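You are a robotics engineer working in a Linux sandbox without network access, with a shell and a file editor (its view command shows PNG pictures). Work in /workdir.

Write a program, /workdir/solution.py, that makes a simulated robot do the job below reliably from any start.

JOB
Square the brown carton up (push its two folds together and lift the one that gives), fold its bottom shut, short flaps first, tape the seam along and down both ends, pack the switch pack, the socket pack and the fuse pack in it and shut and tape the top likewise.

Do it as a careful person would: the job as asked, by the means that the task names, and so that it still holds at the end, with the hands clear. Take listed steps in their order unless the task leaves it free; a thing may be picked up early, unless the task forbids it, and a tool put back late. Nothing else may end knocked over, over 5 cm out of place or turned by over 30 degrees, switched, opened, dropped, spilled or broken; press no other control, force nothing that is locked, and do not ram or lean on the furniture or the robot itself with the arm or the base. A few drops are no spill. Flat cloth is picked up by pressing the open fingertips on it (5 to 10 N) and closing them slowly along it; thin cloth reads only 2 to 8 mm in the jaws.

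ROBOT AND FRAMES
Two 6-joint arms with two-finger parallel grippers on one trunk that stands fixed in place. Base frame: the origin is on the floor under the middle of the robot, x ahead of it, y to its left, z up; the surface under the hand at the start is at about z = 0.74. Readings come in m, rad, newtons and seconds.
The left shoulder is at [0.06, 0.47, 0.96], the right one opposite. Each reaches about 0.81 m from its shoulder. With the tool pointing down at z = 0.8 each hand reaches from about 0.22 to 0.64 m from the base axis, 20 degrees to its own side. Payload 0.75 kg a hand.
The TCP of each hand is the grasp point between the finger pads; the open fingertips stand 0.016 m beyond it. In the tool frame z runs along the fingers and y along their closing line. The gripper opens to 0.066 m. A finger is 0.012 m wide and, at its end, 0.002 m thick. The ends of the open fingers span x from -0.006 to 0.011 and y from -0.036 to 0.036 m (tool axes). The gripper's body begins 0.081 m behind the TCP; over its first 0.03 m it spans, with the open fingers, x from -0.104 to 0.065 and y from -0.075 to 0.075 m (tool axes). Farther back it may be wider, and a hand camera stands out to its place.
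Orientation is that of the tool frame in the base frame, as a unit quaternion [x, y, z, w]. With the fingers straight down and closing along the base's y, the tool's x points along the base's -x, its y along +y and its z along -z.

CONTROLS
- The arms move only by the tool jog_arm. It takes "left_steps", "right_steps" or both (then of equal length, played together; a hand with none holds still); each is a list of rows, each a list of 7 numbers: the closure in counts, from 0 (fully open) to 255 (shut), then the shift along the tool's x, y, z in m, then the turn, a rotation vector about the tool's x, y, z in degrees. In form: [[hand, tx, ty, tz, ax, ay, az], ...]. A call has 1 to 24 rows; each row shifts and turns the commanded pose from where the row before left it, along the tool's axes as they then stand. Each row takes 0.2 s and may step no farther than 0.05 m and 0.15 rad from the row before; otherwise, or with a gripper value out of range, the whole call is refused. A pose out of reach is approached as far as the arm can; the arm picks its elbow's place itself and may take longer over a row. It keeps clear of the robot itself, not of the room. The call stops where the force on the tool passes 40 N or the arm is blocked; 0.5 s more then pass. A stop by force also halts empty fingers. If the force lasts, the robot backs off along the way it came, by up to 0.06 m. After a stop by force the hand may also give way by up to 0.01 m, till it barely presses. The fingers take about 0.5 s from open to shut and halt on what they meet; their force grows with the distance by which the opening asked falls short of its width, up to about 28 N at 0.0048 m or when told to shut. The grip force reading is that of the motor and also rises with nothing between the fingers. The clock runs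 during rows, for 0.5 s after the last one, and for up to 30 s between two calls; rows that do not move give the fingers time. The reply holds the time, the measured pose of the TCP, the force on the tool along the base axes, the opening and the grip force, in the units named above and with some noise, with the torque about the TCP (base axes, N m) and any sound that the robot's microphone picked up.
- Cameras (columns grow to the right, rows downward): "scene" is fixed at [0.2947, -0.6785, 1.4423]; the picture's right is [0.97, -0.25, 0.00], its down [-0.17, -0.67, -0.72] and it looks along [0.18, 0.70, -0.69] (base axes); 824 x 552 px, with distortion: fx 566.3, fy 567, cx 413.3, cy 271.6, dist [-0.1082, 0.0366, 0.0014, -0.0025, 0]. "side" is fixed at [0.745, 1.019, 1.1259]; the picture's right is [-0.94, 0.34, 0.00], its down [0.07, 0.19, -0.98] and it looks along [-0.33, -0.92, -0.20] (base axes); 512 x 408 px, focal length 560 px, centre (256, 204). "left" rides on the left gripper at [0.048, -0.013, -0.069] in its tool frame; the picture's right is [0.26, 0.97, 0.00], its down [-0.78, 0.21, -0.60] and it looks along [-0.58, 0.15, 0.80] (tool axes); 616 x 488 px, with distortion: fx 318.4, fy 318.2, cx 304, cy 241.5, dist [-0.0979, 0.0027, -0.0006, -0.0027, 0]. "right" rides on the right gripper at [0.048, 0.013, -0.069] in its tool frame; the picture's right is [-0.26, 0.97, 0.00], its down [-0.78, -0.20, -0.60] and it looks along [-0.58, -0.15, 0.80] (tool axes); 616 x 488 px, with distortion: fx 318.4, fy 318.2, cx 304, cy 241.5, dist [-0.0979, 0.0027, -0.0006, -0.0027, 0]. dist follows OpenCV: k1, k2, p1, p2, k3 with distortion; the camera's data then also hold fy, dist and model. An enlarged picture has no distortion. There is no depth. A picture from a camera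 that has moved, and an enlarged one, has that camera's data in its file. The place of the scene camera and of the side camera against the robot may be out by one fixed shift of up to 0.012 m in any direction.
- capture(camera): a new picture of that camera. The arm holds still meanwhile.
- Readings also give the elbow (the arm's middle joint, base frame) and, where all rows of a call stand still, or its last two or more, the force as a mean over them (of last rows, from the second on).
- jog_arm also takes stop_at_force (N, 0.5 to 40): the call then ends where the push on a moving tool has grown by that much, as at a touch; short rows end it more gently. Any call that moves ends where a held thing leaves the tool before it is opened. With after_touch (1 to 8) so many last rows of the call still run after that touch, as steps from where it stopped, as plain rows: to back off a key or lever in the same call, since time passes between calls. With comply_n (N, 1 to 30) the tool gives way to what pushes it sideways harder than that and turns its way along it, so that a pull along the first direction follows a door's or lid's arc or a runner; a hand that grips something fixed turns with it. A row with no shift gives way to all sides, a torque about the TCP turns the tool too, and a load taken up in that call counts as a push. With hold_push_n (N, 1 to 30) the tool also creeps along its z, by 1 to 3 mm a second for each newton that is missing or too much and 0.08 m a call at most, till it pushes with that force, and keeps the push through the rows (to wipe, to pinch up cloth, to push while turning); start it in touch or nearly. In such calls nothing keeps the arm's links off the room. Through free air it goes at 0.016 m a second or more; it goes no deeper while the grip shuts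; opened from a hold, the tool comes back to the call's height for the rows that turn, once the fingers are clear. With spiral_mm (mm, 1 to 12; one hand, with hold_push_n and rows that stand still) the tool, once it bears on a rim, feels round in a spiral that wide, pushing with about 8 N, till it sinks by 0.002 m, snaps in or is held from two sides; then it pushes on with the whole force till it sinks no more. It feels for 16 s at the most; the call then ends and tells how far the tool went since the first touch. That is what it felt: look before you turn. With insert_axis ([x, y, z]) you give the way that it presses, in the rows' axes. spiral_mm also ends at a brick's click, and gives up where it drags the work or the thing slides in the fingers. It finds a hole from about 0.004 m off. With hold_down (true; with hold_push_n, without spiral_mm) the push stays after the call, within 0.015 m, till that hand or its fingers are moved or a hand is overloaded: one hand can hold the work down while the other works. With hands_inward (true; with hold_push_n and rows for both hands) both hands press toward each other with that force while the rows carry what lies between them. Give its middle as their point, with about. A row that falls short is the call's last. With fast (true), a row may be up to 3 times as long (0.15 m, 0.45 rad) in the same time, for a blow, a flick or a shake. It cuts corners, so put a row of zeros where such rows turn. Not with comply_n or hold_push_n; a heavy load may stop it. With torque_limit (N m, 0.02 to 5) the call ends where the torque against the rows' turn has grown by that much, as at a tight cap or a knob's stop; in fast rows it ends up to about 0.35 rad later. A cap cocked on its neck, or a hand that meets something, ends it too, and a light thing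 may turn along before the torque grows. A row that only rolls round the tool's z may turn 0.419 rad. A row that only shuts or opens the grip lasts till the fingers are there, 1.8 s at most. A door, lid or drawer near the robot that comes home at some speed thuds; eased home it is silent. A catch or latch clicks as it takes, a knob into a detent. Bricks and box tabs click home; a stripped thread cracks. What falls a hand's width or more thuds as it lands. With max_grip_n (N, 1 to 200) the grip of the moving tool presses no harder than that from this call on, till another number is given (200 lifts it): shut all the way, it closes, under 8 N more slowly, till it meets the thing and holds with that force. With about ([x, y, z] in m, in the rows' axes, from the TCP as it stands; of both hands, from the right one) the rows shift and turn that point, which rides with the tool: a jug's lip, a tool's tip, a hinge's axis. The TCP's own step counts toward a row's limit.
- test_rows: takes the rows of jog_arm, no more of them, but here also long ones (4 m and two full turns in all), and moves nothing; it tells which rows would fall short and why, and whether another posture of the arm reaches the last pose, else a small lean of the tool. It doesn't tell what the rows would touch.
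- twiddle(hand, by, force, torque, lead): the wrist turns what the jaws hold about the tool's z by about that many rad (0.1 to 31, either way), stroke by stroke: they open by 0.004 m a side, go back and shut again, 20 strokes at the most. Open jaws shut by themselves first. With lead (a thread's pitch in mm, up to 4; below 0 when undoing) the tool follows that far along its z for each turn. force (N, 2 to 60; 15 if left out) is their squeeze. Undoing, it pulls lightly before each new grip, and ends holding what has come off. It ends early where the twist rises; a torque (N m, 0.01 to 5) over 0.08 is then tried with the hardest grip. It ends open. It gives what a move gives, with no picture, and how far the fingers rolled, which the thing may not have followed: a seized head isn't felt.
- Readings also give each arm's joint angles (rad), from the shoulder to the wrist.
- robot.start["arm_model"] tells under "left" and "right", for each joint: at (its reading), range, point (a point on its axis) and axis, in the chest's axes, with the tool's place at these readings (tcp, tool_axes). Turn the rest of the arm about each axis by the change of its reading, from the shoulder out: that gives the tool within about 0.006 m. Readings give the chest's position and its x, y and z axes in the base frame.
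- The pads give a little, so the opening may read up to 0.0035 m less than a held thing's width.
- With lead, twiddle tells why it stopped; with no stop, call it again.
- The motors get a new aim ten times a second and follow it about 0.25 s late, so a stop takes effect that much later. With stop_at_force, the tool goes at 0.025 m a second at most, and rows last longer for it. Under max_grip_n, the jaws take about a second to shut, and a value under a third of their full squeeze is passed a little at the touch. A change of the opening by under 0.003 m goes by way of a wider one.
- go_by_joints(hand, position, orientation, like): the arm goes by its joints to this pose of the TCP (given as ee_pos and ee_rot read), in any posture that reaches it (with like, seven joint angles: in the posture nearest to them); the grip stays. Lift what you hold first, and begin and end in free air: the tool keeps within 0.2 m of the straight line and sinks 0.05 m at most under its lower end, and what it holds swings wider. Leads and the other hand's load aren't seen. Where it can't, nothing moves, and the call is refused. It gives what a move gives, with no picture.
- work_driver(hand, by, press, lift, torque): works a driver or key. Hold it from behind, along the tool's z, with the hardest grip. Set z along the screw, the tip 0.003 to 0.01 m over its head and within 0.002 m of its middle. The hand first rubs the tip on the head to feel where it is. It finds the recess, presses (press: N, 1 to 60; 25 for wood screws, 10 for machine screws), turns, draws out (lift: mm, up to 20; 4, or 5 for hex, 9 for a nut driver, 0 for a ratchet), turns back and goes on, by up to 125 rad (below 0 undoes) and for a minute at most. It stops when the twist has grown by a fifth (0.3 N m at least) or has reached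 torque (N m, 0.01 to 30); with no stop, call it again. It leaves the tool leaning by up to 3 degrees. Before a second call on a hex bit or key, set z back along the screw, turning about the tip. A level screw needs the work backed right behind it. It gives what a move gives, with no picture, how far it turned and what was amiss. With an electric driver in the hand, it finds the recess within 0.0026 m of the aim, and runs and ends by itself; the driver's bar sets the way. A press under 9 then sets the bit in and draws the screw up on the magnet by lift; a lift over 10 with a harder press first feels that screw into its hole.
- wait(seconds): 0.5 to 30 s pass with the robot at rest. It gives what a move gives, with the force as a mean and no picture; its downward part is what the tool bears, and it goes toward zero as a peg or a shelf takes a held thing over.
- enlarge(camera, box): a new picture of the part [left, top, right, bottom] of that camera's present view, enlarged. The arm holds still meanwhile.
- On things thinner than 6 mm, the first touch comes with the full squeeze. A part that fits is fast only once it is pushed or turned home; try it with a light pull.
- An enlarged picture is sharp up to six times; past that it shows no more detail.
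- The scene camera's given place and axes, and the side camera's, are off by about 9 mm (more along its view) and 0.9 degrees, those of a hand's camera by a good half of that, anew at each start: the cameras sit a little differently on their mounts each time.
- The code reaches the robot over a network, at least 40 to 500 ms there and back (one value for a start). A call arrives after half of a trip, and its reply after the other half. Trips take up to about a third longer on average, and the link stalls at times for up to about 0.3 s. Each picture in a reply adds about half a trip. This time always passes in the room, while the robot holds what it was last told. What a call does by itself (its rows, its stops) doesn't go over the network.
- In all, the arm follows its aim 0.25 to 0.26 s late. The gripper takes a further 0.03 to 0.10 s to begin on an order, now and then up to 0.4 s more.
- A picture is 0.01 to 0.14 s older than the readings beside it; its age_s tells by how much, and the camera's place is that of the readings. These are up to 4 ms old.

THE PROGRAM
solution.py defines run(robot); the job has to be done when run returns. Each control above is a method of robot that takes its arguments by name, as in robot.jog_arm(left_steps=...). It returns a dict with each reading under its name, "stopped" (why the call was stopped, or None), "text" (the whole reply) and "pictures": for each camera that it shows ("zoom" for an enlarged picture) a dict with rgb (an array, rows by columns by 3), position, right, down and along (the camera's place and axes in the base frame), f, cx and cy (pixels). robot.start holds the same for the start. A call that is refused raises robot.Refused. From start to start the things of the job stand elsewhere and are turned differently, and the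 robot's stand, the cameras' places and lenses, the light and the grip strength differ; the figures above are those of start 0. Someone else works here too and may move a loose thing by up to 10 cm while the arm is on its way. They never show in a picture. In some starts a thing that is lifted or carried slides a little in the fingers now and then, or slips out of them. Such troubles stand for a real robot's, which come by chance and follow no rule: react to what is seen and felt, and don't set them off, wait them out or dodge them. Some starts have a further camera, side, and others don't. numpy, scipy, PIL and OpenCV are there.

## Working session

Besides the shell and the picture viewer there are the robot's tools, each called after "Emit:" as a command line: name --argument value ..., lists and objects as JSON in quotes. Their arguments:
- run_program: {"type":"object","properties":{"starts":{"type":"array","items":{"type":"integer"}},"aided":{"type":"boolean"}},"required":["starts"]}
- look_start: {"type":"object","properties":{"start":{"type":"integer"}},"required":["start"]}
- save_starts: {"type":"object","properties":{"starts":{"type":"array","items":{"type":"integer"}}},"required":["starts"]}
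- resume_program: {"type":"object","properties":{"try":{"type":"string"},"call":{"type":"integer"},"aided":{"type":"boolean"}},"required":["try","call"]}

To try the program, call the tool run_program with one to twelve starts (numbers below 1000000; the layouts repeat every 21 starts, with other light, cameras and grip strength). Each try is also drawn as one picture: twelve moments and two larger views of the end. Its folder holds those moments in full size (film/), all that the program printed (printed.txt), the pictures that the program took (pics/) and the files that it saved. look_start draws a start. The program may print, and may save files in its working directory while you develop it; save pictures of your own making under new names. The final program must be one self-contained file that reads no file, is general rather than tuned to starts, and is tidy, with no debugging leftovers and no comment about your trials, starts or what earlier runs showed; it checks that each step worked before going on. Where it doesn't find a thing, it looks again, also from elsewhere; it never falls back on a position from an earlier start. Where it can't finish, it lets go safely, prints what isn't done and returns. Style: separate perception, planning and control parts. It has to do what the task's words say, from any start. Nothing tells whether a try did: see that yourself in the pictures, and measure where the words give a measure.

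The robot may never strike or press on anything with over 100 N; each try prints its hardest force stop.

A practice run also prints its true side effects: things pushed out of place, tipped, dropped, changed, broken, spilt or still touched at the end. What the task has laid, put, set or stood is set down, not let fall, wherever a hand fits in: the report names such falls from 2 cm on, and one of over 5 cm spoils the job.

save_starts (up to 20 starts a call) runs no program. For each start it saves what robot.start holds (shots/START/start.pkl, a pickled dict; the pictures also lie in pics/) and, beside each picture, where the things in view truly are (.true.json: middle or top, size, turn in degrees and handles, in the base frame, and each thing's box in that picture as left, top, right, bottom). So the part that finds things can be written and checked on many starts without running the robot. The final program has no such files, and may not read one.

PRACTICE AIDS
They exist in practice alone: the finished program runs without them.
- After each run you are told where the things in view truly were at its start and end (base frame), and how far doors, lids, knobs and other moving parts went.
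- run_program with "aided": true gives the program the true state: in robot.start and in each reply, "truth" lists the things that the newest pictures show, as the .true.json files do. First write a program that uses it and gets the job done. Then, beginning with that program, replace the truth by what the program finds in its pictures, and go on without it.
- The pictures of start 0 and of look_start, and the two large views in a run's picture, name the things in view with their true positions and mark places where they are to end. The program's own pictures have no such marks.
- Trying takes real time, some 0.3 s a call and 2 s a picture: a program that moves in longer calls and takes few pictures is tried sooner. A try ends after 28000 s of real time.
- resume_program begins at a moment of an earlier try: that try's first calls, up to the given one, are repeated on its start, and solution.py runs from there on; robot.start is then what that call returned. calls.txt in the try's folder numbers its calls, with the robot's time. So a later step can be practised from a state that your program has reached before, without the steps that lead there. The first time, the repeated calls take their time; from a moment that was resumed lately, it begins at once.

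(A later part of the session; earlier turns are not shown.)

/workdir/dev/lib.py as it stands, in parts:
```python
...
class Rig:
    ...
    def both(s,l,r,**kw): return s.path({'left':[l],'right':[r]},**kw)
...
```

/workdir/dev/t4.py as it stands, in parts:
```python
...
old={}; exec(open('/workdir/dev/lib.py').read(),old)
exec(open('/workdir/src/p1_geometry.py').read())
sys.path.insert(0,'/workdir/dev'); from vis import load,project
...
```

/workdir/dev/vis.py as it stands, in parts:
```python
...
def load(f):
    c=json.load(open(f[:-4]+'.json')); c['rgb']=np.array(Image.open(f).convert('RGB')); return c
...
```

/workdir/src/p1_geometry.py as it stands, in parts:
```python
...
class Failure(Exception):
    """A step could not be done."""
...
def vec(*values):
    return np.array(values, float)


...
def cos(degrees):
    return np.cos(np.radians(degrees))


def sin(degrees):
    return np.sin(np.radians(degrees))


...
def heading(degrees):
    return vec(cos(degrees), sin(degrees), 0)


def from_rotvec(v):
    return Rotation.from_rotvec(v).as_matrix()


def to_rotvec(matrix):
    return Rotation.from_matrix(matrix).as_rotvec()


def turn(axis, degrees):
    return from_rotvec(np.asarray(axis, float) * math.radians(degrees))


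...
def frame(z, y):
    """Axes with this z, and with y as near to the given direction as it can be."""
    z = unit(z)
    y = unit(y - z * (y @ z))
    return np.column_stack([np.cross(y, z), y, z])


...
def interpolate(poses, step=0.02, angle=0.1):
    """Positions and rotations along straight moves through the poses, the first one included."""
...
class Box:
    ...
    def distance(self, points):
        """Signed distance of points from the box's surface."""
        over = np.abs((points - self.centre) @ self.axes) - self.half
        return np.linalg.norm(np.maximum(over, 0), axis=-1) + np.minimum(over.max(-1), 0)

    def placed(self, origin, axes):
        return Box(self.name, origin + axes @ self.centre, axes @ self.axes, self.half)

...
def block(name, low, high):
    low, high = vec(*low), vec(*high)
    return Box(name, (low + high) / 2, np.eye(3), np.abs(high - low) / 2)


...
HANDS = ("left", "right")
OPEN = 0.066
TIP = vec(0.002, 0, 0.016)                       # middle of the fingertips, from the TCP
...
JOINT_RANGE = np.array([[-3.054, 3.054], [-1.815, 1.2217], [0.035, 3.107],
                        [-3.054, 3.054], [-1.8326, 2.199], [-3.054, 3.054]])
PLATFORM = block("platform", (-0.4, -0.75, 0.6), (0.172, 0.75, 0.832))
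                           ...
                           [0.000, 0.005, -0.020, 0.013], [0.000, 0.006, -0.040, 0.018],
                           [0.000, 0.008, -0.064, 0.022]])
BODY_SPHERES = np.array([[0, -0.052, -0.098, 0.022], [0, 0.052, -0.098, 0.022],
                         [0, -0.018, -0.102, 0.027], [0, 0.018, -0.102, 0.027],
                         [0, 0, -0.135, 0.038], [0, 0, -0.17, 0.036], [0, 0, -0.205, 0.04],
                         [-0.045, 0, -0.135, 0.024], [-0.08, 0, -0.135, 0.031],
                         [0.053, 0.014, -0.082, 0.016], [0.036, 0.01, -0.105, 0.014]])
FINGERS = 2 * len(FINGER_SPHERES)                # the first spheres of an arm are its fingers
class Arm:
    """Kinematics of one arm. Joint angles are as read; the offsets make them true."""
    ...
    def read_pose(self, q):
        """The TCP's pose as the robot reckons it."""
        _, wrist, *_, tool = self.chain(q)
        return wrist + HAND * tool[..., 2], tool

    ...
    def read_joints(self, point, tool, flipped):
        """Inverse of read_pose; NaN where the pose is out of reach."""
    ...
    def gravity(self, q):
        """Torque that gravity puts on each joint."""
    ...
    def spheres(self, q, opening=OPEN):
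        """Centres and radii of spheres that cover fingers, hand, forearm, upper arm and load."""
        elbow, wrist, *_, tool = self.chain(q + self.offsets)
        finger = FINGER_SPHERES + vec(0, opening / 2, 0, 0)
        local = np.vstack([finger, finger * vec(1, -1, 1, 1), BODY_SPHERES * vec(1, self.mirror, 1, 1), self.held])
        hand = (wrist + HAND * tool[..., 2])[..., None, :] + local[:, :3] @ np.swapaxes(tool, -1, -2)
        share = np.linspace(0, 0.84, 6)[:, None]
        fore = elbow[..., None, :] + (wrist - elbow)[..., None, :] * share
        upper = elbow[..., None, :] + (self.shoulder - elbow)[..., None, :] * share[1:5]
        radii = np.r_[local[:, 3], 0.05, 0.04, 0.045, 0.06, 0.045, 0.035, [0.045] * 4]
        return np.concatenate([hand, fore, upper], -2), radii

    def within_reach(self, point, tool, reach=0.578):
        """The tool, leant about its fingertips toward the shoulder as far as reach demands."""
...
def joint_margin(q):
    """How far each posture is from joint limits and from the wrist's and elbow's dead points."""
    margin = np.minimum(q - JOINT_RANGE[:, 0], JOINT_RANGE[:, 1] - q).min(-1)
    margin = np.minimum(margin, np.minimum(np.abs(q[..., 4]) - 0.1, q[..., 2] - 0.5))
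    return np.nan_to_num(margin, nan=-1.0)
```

View /workdir/v/a.png

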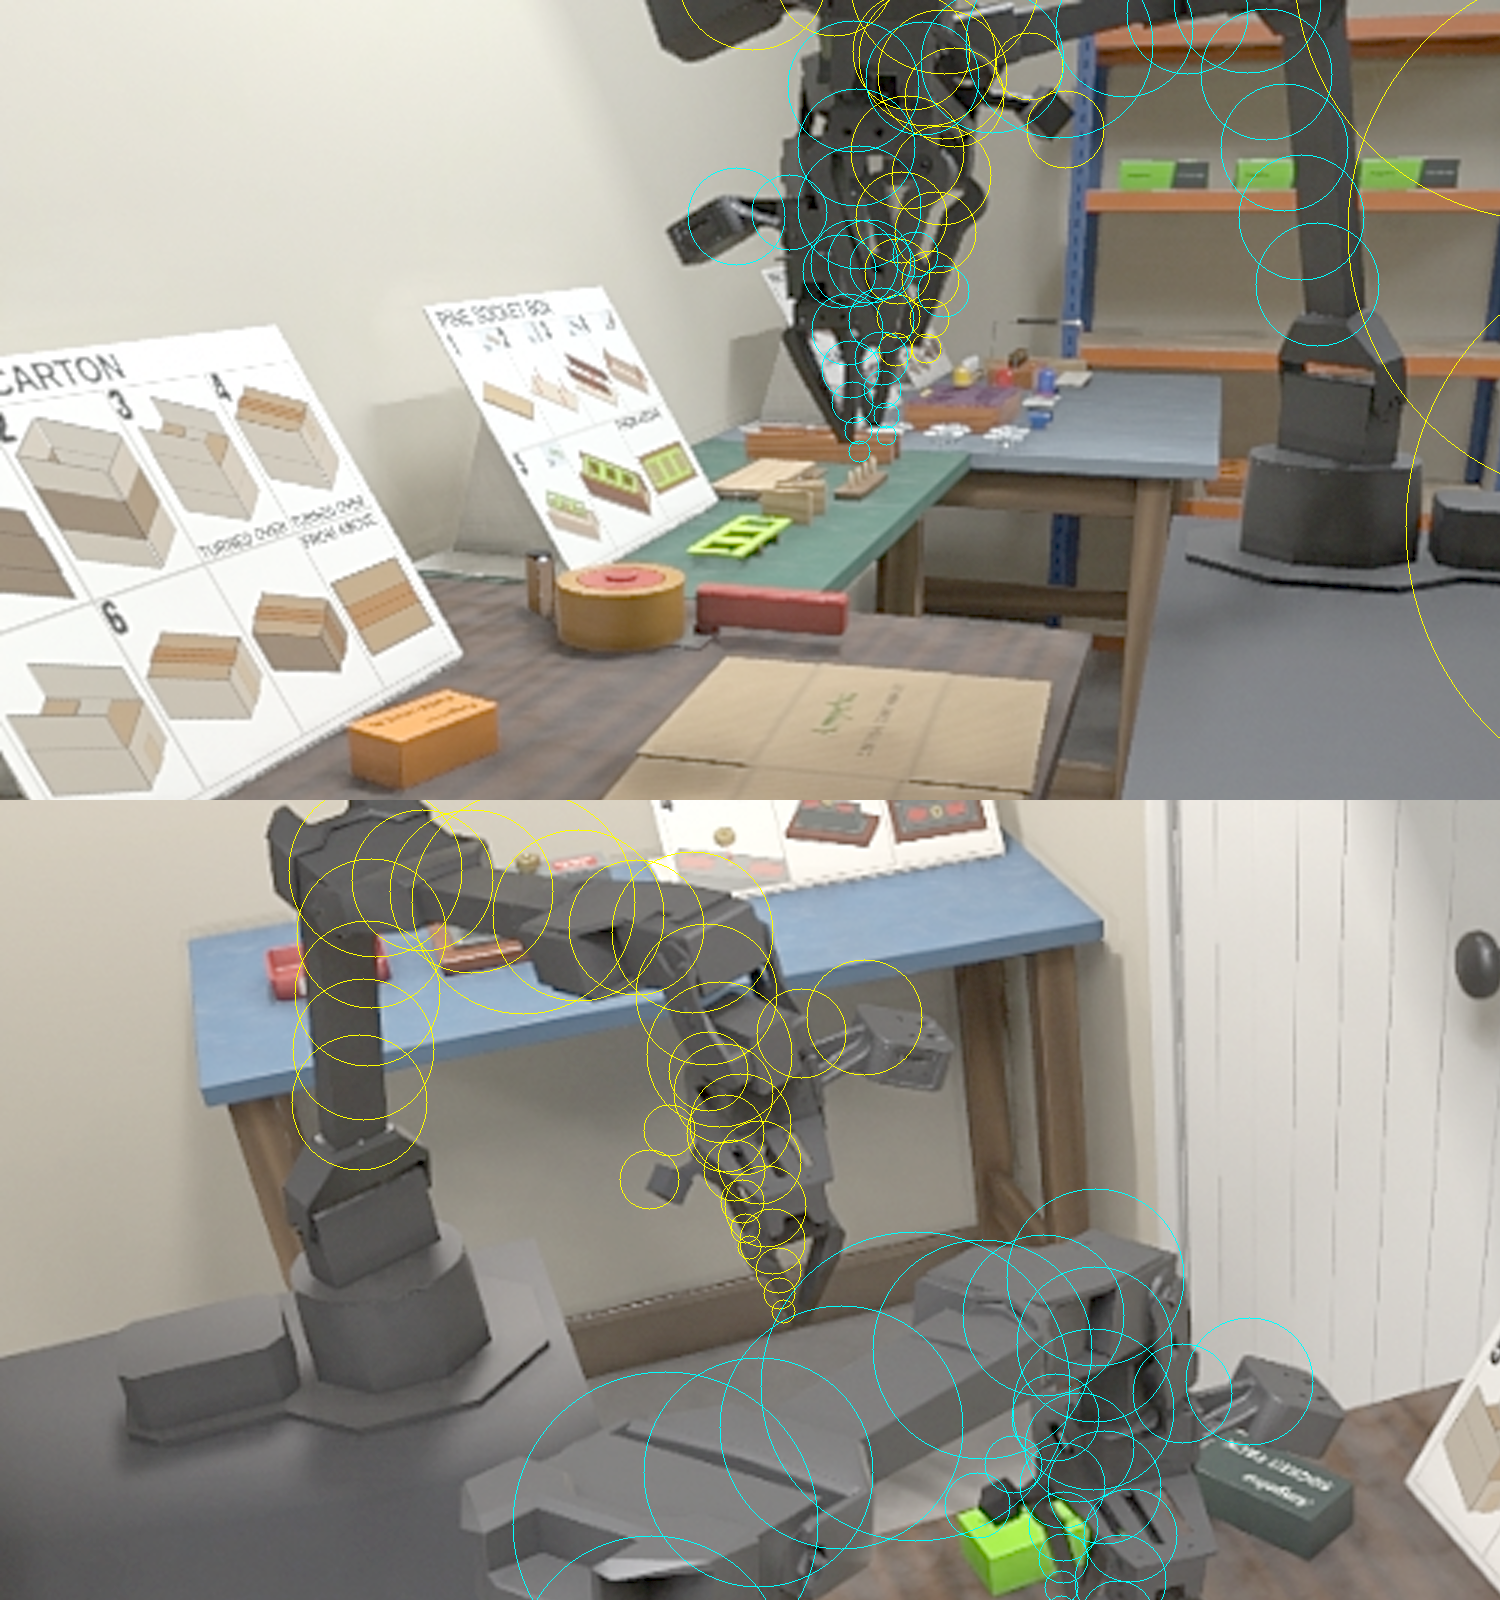

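```bash
cd /workdir; python3 - <<'E'
s=open('src/p1_geometry.py').read()
s=s.replace("[-0.045, 0, -0.135, 0.024], [-0.08, 0, -0.135, 0.031]","[-0.048, 0, -0.135, 0.02], [-0.084, 0, -0.129, 0.03]").replace("[0.000, 0.008, -0.064, 0.022]","[0.000, 0.006, -0.064, 0.024]").replace("0.05, 0.04, 0.045, 0.06, 0.045, 0.035, [0.045] * 4","0.06, 0.04, 0.035, 0.05, 0.05, 0.035, [0.04] * 4")
open('src/p1_geometry.py','w').write(s)
E
cat > src/p2_things.py <<'E'


# ======================================================================================
# Models of the things
# ======================================================================================

TABLE = 0.74
BOARD = 0.0035
HALF_LENGTH, HALF_WIDTH = 0.1118, 0.0768         # to the middle of the walls' board
SHORT_HINGE, LONG_HINGE = 0.0475, 0.051          # from the middle of the walls
FLAP = 0.075
SHUT = LONG_HINGE + BOARD / 2
OPEN_FLAPS, SHUT_FLAPS = (0.0,) * 4, (90.0,) * 4


@dataclass(frozen=True)
class Carton:
    """The carton is a tube with four flaps at either mouth.

    u runs along its long walls, `axis` through the tube and w across. The `upper` mouth is the
    one that `axis` points to: on top when the carton stands, its bottom when it lies. Flaps are
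    listed as -u, +u (the short ones), -w, +w; 0 is straight, 90 shut, below 0 splayed.
    `corner` is the angle between the walls: about 2 when flat, 90 when square.
    """
    x: float
    y: float
    yaw: float
    lying: bool = True
    corner: float = 2.0
    upper: tuple = OPEN_FLAPS
    lower: tuple = OPEN_FLAPS

    @property
    def axes(self):
        u = heading(self.yaw)
        axis = np.cross(u, Z) if self.lying else Z
        return np.column_stack([u, np.cross(axis, u), axis])

    @property
    def rise(self):
        """Half the distance between the long walls."""
        return (HALF_WIDTH - BOARD / 2) * sin(self.corner) + BOARD / 2

    @property
    def centre(self):
        if self.lying:
            return vec(self.x, self.y, TABLE + self.rise + BOARD / 2)
        return vec(self.x, self.y, TABLE + max(SHUT, LONG_HINGE + FLAP * cos(self.lower[2])))

    def at(self, along, across, height):
        return self.centre + self.axes @ vec(along, across, height)

    def wall(self, side):
        """Middle, inward normal, hinge height and half length of a wall, in the carton's axes."""
        sign = 1 if side % 2 else -1
        c, s = cos(self.corner), sin(self.corner)
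        if side < 2:
            return sign * vec(0.11 + s * BOARD / 2, -c * BOARD / 2, 0), -sign * vec(s, -c, 0), SHORT_HINGE, 0.075
        return sign * vec(0.075 * c, self.rise, 0), -sign * Y, LONG_HINGE, 0.11

    def hinge(self, side):
        """Middle of an upper flap's hinge, and its wall's inward normal."""
        middle, inward, height, _ = self.wall(side)
        return self.centre + self.axes @ (middle + height * Z), self.axes @ inward

    def boxes(self):
        out = []
        for side in range(4):
            middle, inward, height, length = self.wall(side)
            edge = np.cross(Z, inward)
            out.append(Box(f"carton wall {side}", middle, np.column_stack([inward, edge, Z]),
                           vec(BOARD / 2, length, height)))
            for mouth, sign, angles in (("upper", 1, self.upper), ("lower", -1, self.lower)):
                tilt = angles[side]
                along = sign * cos(tilt) * Z + sin(tilt) * inward
                out.append(Box(f"carton {mouth} flap {side}", middle + sign * height * Z + along * FLAP / 2,
                               np.column_stack([np.cross(edge, along), edge, along]),
                               vec(BOARD / 2, length - 0.001, FLAP / 2)))
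        centre, axes = self.centre, self.axes
        return [box.placed(centre, axes) for box in out]


PACK_SIZES = {"switch pack": (0.115, 0.056, 0.034), "socket pack": (0.115, 0.056, 0.038),
              "fuse pack": (0.085, 0.05, 0.034)}


@dataclass(frozen=True)
class Pack:
    name: str
    x: float
    y: float
    yaw: float
    size: tuple
    foot: float = TABLE

    @property
    def centre(self):
        return vec(self.x, self.y, self.foot + self.size[2] / 2)

    @property
    def axes(self):
        return turn(Z, self.yaw)

    def boxes(self):
        return [Box(self.name, self.centre, self.axes, vec(*self.size) / 2)]


# The tape gun's frame: origin in the middle of the handle, x toward the nose, z up when it lies.
GUN_HEIGHT = 0.029
ROLL, ROLL_RADIUS = vec(0.125, 0.024, 0), 0.055
ROLLER, ROLLER_RADIUS = vec(0.2345, -0.0327, 0), 0.0125
GUN_MASS, GUN_BALANCE = 0.55, vec(0.12, 0, 0)
GUN_BOXES = [block("gun handle", (-0.06, -0.011, -0.016), (0.06, 0.011, 0.016)),
             Box("gun roll", ROLL, np.eye(3), vec(0.05, 0.05, 0.029)),
             block("gun nose", (0.17, -0.045, -0.029), (0.247, 0.02, 0.029))]
GUN_SPHERES = np.array([[-0.045, 0, 0, 0.02], [0, 0, 0, 0.02], [*ROLLER, 0.029], [0.195, -0.005, 0, 0.029]]
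                       + [[*(ROLL + 0.03 * heading(a)), 0.029] for a in range(0, 360, 60)])
# Fingertip pose in the gun's frame. The hand slants so that the handle's end bears on the palm.
GUN_GRIP_AXES = turn(Y, -46) @ np.diag([1.0, -1.0, -1.0])
GUN_GRIP = vec(0.0455, 0, 0.003) + GUN_GRIP_AXES @ TIP


@dataclass(frozen=True)
class Gun:
    x: float
    y: float
    yaw: float

    @property
    def centre(self):
        return vec(self.x, self.y, TABLE + GUN_HEIGHT)

    @property
    def axes(self):
        return turn(Z, self.yaw)

    def boxes(self):
        return [box.placed(self.centre, self.axes) for box in GUN_BOXES]


@dataclass
class Scene:
    """What is known to stand on the table."""
    carton: Carton = None
    gun: Gun = None
    packs: dict = field(default_factory=dict)
    fixtures: list = field(default_factory=list)

    def boxes(self, without=()):
        things = [thing for thing in (self.carton, self.gun, *self.packs.values()) if thing is not None]
        boxes = [box for thing in things for box in thing.boxes()] + self.fixtures + [PLATFORM]
        return [box for box in boxes if not box.name.startswith(tuple(without))]
E
cat > src/p3_control.py <<'E'


# ======================================================================================
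# Control
# ======================================================================================

FRICTION_LAG = vec(0.0045, 0.011, 0.009, 0.003, 0.003, 0.005)    # rad that each joint trails its aim
SAG = vec(0, -0.0026, -0.003, -0.014, -0.014, 0)                 # rad for each N m of gravity
ROWS_PER_CALL = 24


class Control:
    """Plays joint paths as jog rows, with the joints' friction and sag fed forward."""

    def __init__(self, robot):
        self.robot = robot
        self.arms = {hand: Arm(hand) for hand in HANDS}
        self.reading = robot.start
        self.sounds = []
        self.aim, self.command, self.trend = {}, {}, {}
        self.opening = {hand: OPEN for hand in HANDS}
        self.adrift = set(HANDS)                 # hands whose commanded pose is not known exactly
        for hand in HANDS:
            self.take_over(hand)

    def note(self, reply):
        if "left_ee_pos" in reply:
            self.reading = reply
        for line in reply.get("text", "").splitlines():
            if "heard:" in line:
                self.sounds += [sound.strip() for sound in line.split("heard:")[1].split(",")]
        return reply

    def measured(self, hand):
        """Joint angles now; they are worked out from the tool's pose, which is read more finely."""
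        read = np.delete(self.reading[hand + "_joint angles"], 2)
        tool = Rotation.from_quat(self.reading[hand + "_ee_rot"]).as_matrix()
        fine = self.arms[hand].read_joints(np.array(self.reading[hand + "_ee_pos"]), tool, read[4] < 0)
        return fine if np.abs(fine - read).max() < 0.015 else read

    def take_over(self, hand):
        """Go on from where the hand is."""
        self.aim[hand] = self.measured(hand)
        self.command[hand] = self.arms[hand].read_pose(self.aim[hand])
        self.trend[hand] = np.zeros(6)

    def pose(self, hand):
        return self.arms[hand].pose(self.measured(hand))

    def aimed(self, hand):
        return self.arms[hand].pose(self.aim[hand])

    def shortfall(self, hand):
        """From the fingertips to where they are told to be."""
        return self.aimed(hand)[0] - self.pose(hand)[0]

    def force(self, hand):
        return np.array(self.reading[hand + "_contact_force"])

    def width(self, hand):
        return self.reading[hand + "_grip_width"]

    def feed_forward(self, hand, q, trend):
        arm = self.arms[hand]
        ahead = q + FRICTION_LAG * trend + SAG * arm.gravity(q)
        return arm.read_pose(np.clip(ahead, JOINT_RANGE[:, 0] + 0.002, JOINT_RANGE[:, 1] - 0.002))

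    def rows(self, hand, path):
        """Jog rows for a joint path, each with the state that it leaves."""
        closure = round(255 * (1 - self.opening[hand] / OPEN))
        last, trend, (point, tool) = self.aim[hand], self.trend[hand], self.command[hand]
        out = []
        for q in path:
            trend = np.clip(trend + (q - last) / 0.0007, -1, 1)
            last = q
            goal, goal_tool = self.feed_forward(hand, q, trend)
            shift, twist = tool.T @ (goal - point), to_rotvec(tool.T @ goal_tool)
            shift *= min(1, 0.049 / max(np.linalg.norm(shift), 1e-9))
            twist *= min(1, 0.149 / max(np.linalg.norm(twist), 1e-9))
            point, tool = point + tool @ shift, tool @ from_rotvec(twist)
            out.append(([closure, *shift.tolist(), *np.degrees(twist).tolist()], (q, trend, (point, tool))))
        return out

    def play(self, paths, hold=0, **options):
        """Play the hands' joint paths together. Returns why the move was stopped, or None."""
        count = max(len(path) for path in paths.values()) + hold
        rows = {hand: self.rows(hand, [*path, *[path[-1]] * (count - len(path))]) for hand, path in paths.items()}
        for first in range(0, count, ROWS_PER_CALL):
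            parts = {hand: own[first:first + ROWS_PER_CALL] for hand, own in rows.items()}
            steps = {hand + "_steps": [row for row, _ in part] for hand, part in parts.items()}
            reply = self.note(self.robot.jog_arm(**steps, **options))
            if reply["stopped"]:
                for hand in HANDS:
                    self.take_over(hand)
                self.adrift = set(HANDS)
                return reply["stopped"]
            for hand, part in parts.items():
                self.aim[hand], self.trend[hand], self.command[hand] = part[-1][1]
        if "hold_push_n" in options:
            self.adrift |= set(paths)
        return None

    def settle(self, hand, tolerance=0.004):
        """In free air: put the hand on its aim by its joints if it has come to rest off it."""
        q = self.aim[hand]
        askew = np.linalg.norm(to_rotvec(self.pose(hand)[1].T @ self.aimed(hand)[1]))
        if hand not in self.adrift and np.linalg.norm(self.shortfall(hand)) < tolerance and askew < 0.025:
            return
        trend = np.clip((q - self.measured(hand)) / 0.003, -1, 1)
        point, tool = self.feed_forward(hand, q, trend)
        try:
            self.note(self.robot.go_by_joints(hand=hand, position=point.tolist(), like=np.insert(q, 2, 0).tolist(),
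                                              orientation=Rotation.from_matrix(tool).as_quat().tolist()))
        except self.robot.Refused:
            self.take_over(hand)
            return
        self.command[hand], self.trend[hand] = (point, tool), trend
        self.adrift.discard(hand)

    def grip(self, hand, opening, **options):
        self.opening[hand] = opening
        return self.play({hand: [self.aim[hand]]}, **options)

    def wait(self, seconds):
        self.note(self.robot.wait(seconds=seconds))

    def capture(self, hand):
        return self.note(self.robot.capture(camera=hand))["pictures"][hand]
E
cat > src/p4_planning.py <<'E'


# ======================================================================================
# Planning: paths
# ======================================================================================

def other(hand):
    return HANDS[1 - HANDS.index(hand)]


@dataclass
class Plan:
    """One way to do a move with one hand: its stages are lists of fingertip poses."""
    stages: list
    cost: float = 0.0
    label: object = None
    path: np.ndarray = None
    room: float = -1.0
    score: float = -99.0


class Planner:
    """Finds joint paths that keep the arms within their range and clear of the scene."""

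    def __init__(self, control, scene):
        self.control, self.scene, self.arms = control, scene, control.arms
        self.random = np.random.default_rng(0)

    def clearance(self, hand, q, boxes, opening=None, touch=(), partner=None):
        """Least distance of each posture from the table, the boxes and the other arm.

        Fingers and load may touch what `touch` names; `partner` is the other arm's posture.
        """
        arm = self.arms[hand]
        centres, radii = arm.spheres(np.nan_to_num(q), self.control.opening[hand] if opening is None else opening)
        may_touch = np.arange(len(radii)) < FINGERS
        first = FINGERS + len(BODY_SPHERES)
        may_touch[first:first + len(arm.held)] = True
        gaps = centres[..., 2] - TABLE - radii + ("table" in touch) * may_touch
        for box in boxes:
            gaps = np.minimum(gaps, box.distance(centres) - radii + box.name.startswith(tuple(touch)) * may_touch)
        from_base = np.linalg.norm(centres - (arm.shoulder - 0.05 * Z), axis=-1) - 0.085 - radii
        gaps[..., :-4] = np.minimum(gaps, from_base)[..., :-4]
        if partner is not None:
            others, other_radii = self.arms[other(hand)].spheres(partner, self.control.opening[other(hand)])
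            apart = np.linalg.norm(centres[..., :, None, :] - others[..., None, :, :], axis=-1) - other_radii
            gaps = np.minimum(gaps, apart.min(-1) - radii)
        return gaps.min(-1)

    def rank(self, hand, plans, boxes, opening=None, touch=(), flips=(False, True), room=0.015):
        """The plans that the arm can follow, best first, each with its joint path."""
        arm, out = self.arms[hand], []
        for plan in plans:
            points, tools = interpolate([pose for stage in plan.stages for pose in stage])
            for flipped in flips:
                path = arm.joints(points, tools, flipped)
                margin = min(joint_margin(path).min(), 0.6 - np.abs(np.diff(path, axis=0)).max(initial=0))
                if not margin > 0.015:
                    continue
                gap = self.clearance(hand, path, boxes, opening, touch).min()
                travel = np.abs(path[0] - self.control.aim[hand]).sum()
                score = min(margin / 0.2, 1) + 2 * min(gap / room, 1) - plan.cost - 0.02 * travel
                out.append(replace(plan, path=path, room=gap, score=score))
        return sorted(out, key=lambda plan: -plan.score)

    def pair(self, ranked, least=-0.004):
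        """The best plans for both hands, of equally many stages, that keep the hands apart."""
        options = sorted(itertools.product(ranked["left"][:8], ranked["right"][:8]),
                         key=lambda both: -both[0].score - both[1].score)
        best = None
        for left, right in options:
            if min(left.room, right.room) < least:
                continue
            joints = {}
            for hand, plan in zip(HANDS, (left, right)):
                poses = [pose for stage in plan.stages for pose in stage]
                joints[hand] = self.arms[hand].joints(*map(np.array, zip(*poses)), plan.path[0, 4] < 0)
            apart = self.clearance("left", joints["left"], [], touch=("table",), partner=joints["right"]).min()
            score = left.score + right.score + 2 * min(apart / 0.015, 1)
            if apart > least and (best is None or score > best[0]):
                best = score, {"left": left, "right": right}
        if best is None:
            raise Failure("the hands cannot both reach their places")
        return best[1]

    def along(self, ways, step):
        """Joint paths that take each hand straight through its poses, all in step."""
        ways = {hand: [self.control.aimed(hand), *poses] for hand, poses in ways.items()}
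        paths = {hand: [] for hand in ways}
        for k in range(len(next(iter(ways.values()))) - 1):
            count = max(len(interpolate(way[k:k + 2], step, 0.11)[0]) - 1 for way in ways.values())
            share = np.arange(1, count + 1)[:, None] / count
            for hand, way in ways.items():
                (p0, r0), (p1, r1) = way[k:k + 2]
                paths[hand] += list(self.arms[hand].joints(
                    p0 + (p1 - p0) * share, r0 @ from_rotvec(to_rotvec(r0.T @ r1) * share),
                    self.control.aim[hand][4] < 0))
        for hand, path in paths.items():
            last = self.control.aim[hand]
            for k, q in enumerate(path):             # hold still at a pose that cannot be taken
                usable = np.abs(q - last).max() < 1.0 and np.all(np.abs(q - np.clip(q, *JOINT_RANGE.T)) < 0.1)
                path[k] = last = np.clip(q, *JOINT_RANGE.T) if usable else last
        return paths

    def joint_line(self, hand, postures):
        """Rows along straight joint moves. The wrist bends through straight with all else still."""
        corners = [postures[0]]
        for a, b in zip(postures, postures[1:]):
            if a[4] * b[4] < 0:
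                middle = a + (b - a) * a[4] / (a[4] - b[4])
                corners += [np.r_[middle[:4], math.copysign(0.26, end[4]), middle[5]] for end in (a, b)]
            corners.append(b)
        path = []
        for a, b in zip(corners, corners[1:]):
            points, tools = self.arms[hand].pose(a + (b - a) * np.linspace(0, 1, 9)[:, None])
            twists = np.arccos(np.clip(((tools[1:] * tools[:-1]).sum((1, 2)) - 1) / 2, -1, 1))
            count = math.ceil(max(8 * np.linalg.norm(np.diff(points, axis=0), axis=1).max() / 0.038,
                                  8 * twists.max() / 0.12, np.abs(b - a).max() / 0.15, 1))
            path += list(a + (b - a) * np.arange(1, count + 1)[:, None] / count)
        return np.array(path)

    def transit(self, hand, goal, allowed=None):
        """A path through free air to the posture, or None. `allowed` may rule out postures."""
        arm, start = self.arms[hand], self.control.aim[hand]
        boxes, partner = self.scene.boxes(), self.control.aim[other(hand)]
        ends = self.clearance(hand, np.array([start, goal]), boxes, partner=partner)

        def lifted(q, height):
            point, tool = arm.pose(q)
            point = point + height * Z
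            return arm.joints(point, arm.within_reach(point, tool), q[4] < 0)

        def routes():
            yield []
            for up, down in ((0, 0.06), (0.06, 0), (0.06, 0.06), (0.13, 0.06), (0.06, 0.13), (0.14, 0.14)):
                yield [lifted(q, height) for q, height in ((start, up), (goal, down)) if height]
            for attempt in range(240):
                spread = (0.1 + attempt / 400) * vec(1, 0.7, 0.7, 1.5, 1.2, 1.5)
                vias = [start + (goal - start) * share + spread * self.random.normal(vec(0, -1, 0, 0, 0, 0))
                        for share in ((0.5,), (0.2, 0.8))[attempt % 2]]
                if attempt % 3 == 0:
                    vias = [lifted(start, 0.08), *vias, lifted(goal, 0.08)]
                yield vias

        best = None
        for vias in routes():
            if any(not joint_margin(q) > 0.05 for q in vias):
                continue
            path = self.joint_line(hand, [start, *vias, goal])
            if allowed is not None and not allowed(path):
                continue
            points = arm.pose(path)[0]
            needed = np.minimum.reduce([np.full(len(path), 0.03)] + [
                gap - 0.004 + 0.15 * np.linalg.norm(points - arm.pose(q)[0], axis=1)
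                for gap, q in zip(ends, (start, goal))])
            spare = (self.clearance(hand, path, boxes, partner=partner) - needed).min()
            if spare >= 0:
                return path
            if spare > -0.012 and (best is None or spare > best[0]):
                best = spare, path
        return None if best is None else best[1]


class Mover:
    """Carries out planned moves."""

    def __init__(self, control, planner):
        self.control, self.planner, self.arms = control, planner, control.arms

    def follow(self, ways, step=0.02, hold=0, **options):
        """Move the hands straight through their poses. Returns why they stopped, or None."""
        return self.control.play(self.planner.along(ways, step), hold, **options)

    def shift(self, hand, by, step=0.02, **options):
        point, tool = self.control.aimed(hand)
        return self.follow({hand: [(point + by, tool)]}, step, **options)

    def reach(self, hand, goal, allowed=None, hold=0, settle=True):
        """Bring a hand to a posture through free air, parking the other one if it is in the way."""
        for _ in range(3):
            path = self.planner.transit(hand, goal, allowed)
            if path is None and not len(self.arms[other(hand)].held):
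                self.park(other(hand))
                path = self.planner.transit(hand, goal, allowed)
            if path is None:
                break
            stopped = self.control.play({hand: path}, hold)
            if stopped and "left the tool" in stopped:
                raise Failure(f"the {hand} hand lost what it held")
            if stopped:
                self.shift(hand, 0.03 * Z)
            elif np.abs(self.control.measured(hand) - goal).max() < 0.15:
                if settle or hand in self.control.adrift:
                    self.control.settle(hand)
                return
            else:
                self.control.take_over(hand)
                self.control.adrift.add(hand)
        raise Failure(f"the {hand} hand finds no free way")

    def reach_both(self, goals):
        """Bring both hands to their postures, first the one whose goal the other does not block."""
        def blocked(hand):
            return self.planner.clearance(hand, goals[hand], [], touch=("table",),
                                          partner=self.control.aim[other(hand)]) < 0.03
        order = sorted(HANDS, key=blocked)
        if blocked(order[0]):
            self.park(order[1])
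        for hand in order:
            self.reach(hand, goals[hand])
        if np.abs(self.control.aim[order[0]] - goals[order[0]]).max() > 0.05:
            self.reach(order[0], goals[order[0]])

    def park(self, hand):
        """Take a hand up to its own side, away from the table."""
        now = self.control.aim[hand]
        goal = vec(0.25, -0.35, 1.75, np.clip(now[3], -0.6, 0.6), math.copysign(0.8, now[4]), now[5])
        path = self.planner.transit(hand, goal)
        if path is not None:
            self.control.play({hand: path})
E
grep -n "heard" -r runs/053_start19/printed.txt | head -2; python3 - <<'E'
import pickle
st=pickle.load(open('/workdir/shots/19/start.pkl','rb')); print({k:v for k,v in st.items() if k not in('pictures','arm_model','text')}); 
E
```

```text
6:9 (0.03, -0.004, 70) ro [33.  4. 13.] t47 ty1 C [0. 0.] 90 [ 2. -4.  0.] [ 0. -1.  4.] heard: rip
7:10 (0, -0.004, 65) ro [ 5.  3. 12.] t47 ty1 C [0. 0.] 90 [ 3. -4.  0.] [-1. -8. -1.] heard: rip
{'stopped': None, 'time': 0.0, 'left_ee_pos': [0.2769, 0.0844, 1.0543], 'left_ee_rot': [0.001, 1.0, 0.009, -0.005], 'left_contact_force': [1.4, 0.4, -0.1], 'left_ft_torque': [0.0, -0.01, -0.01], 'left_grip_width': 0.0661, 'left_finger_force': 0.0, 'left_joint angles': [1.058, 0.309, 0.0, 1.173, 0.002, 1.681, 1.054], 'left_elbow': [0.1361, 0.3408, 1.2315], 'right_ee_pos': [0.3689, -0.1944, 0.97], 'right_ee_rot': [-0.003, 1.0, -0.006, -0.008], 'right_contact_force': [-0.1, 0.8, 0.0], 'right_ft_torque': [0.01, -0.01, -0.03], 'right_grip_width': 0.0662, 'right_finger_force': 0.0, 'right_joint angles': [0.728, 0.229, 0.0, 1.576, 0.002, 1.36, 0.721], 'right_elbow': [0.1532, -0.384, 1.239], 'chest position': [0.0, 0.0001, 0.9599], 'chest axes': [[1.0, 0.0004, 0.0], [-0.0004, 1.0, 0.0], [0.0, 0.0, 1.0]]}
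```

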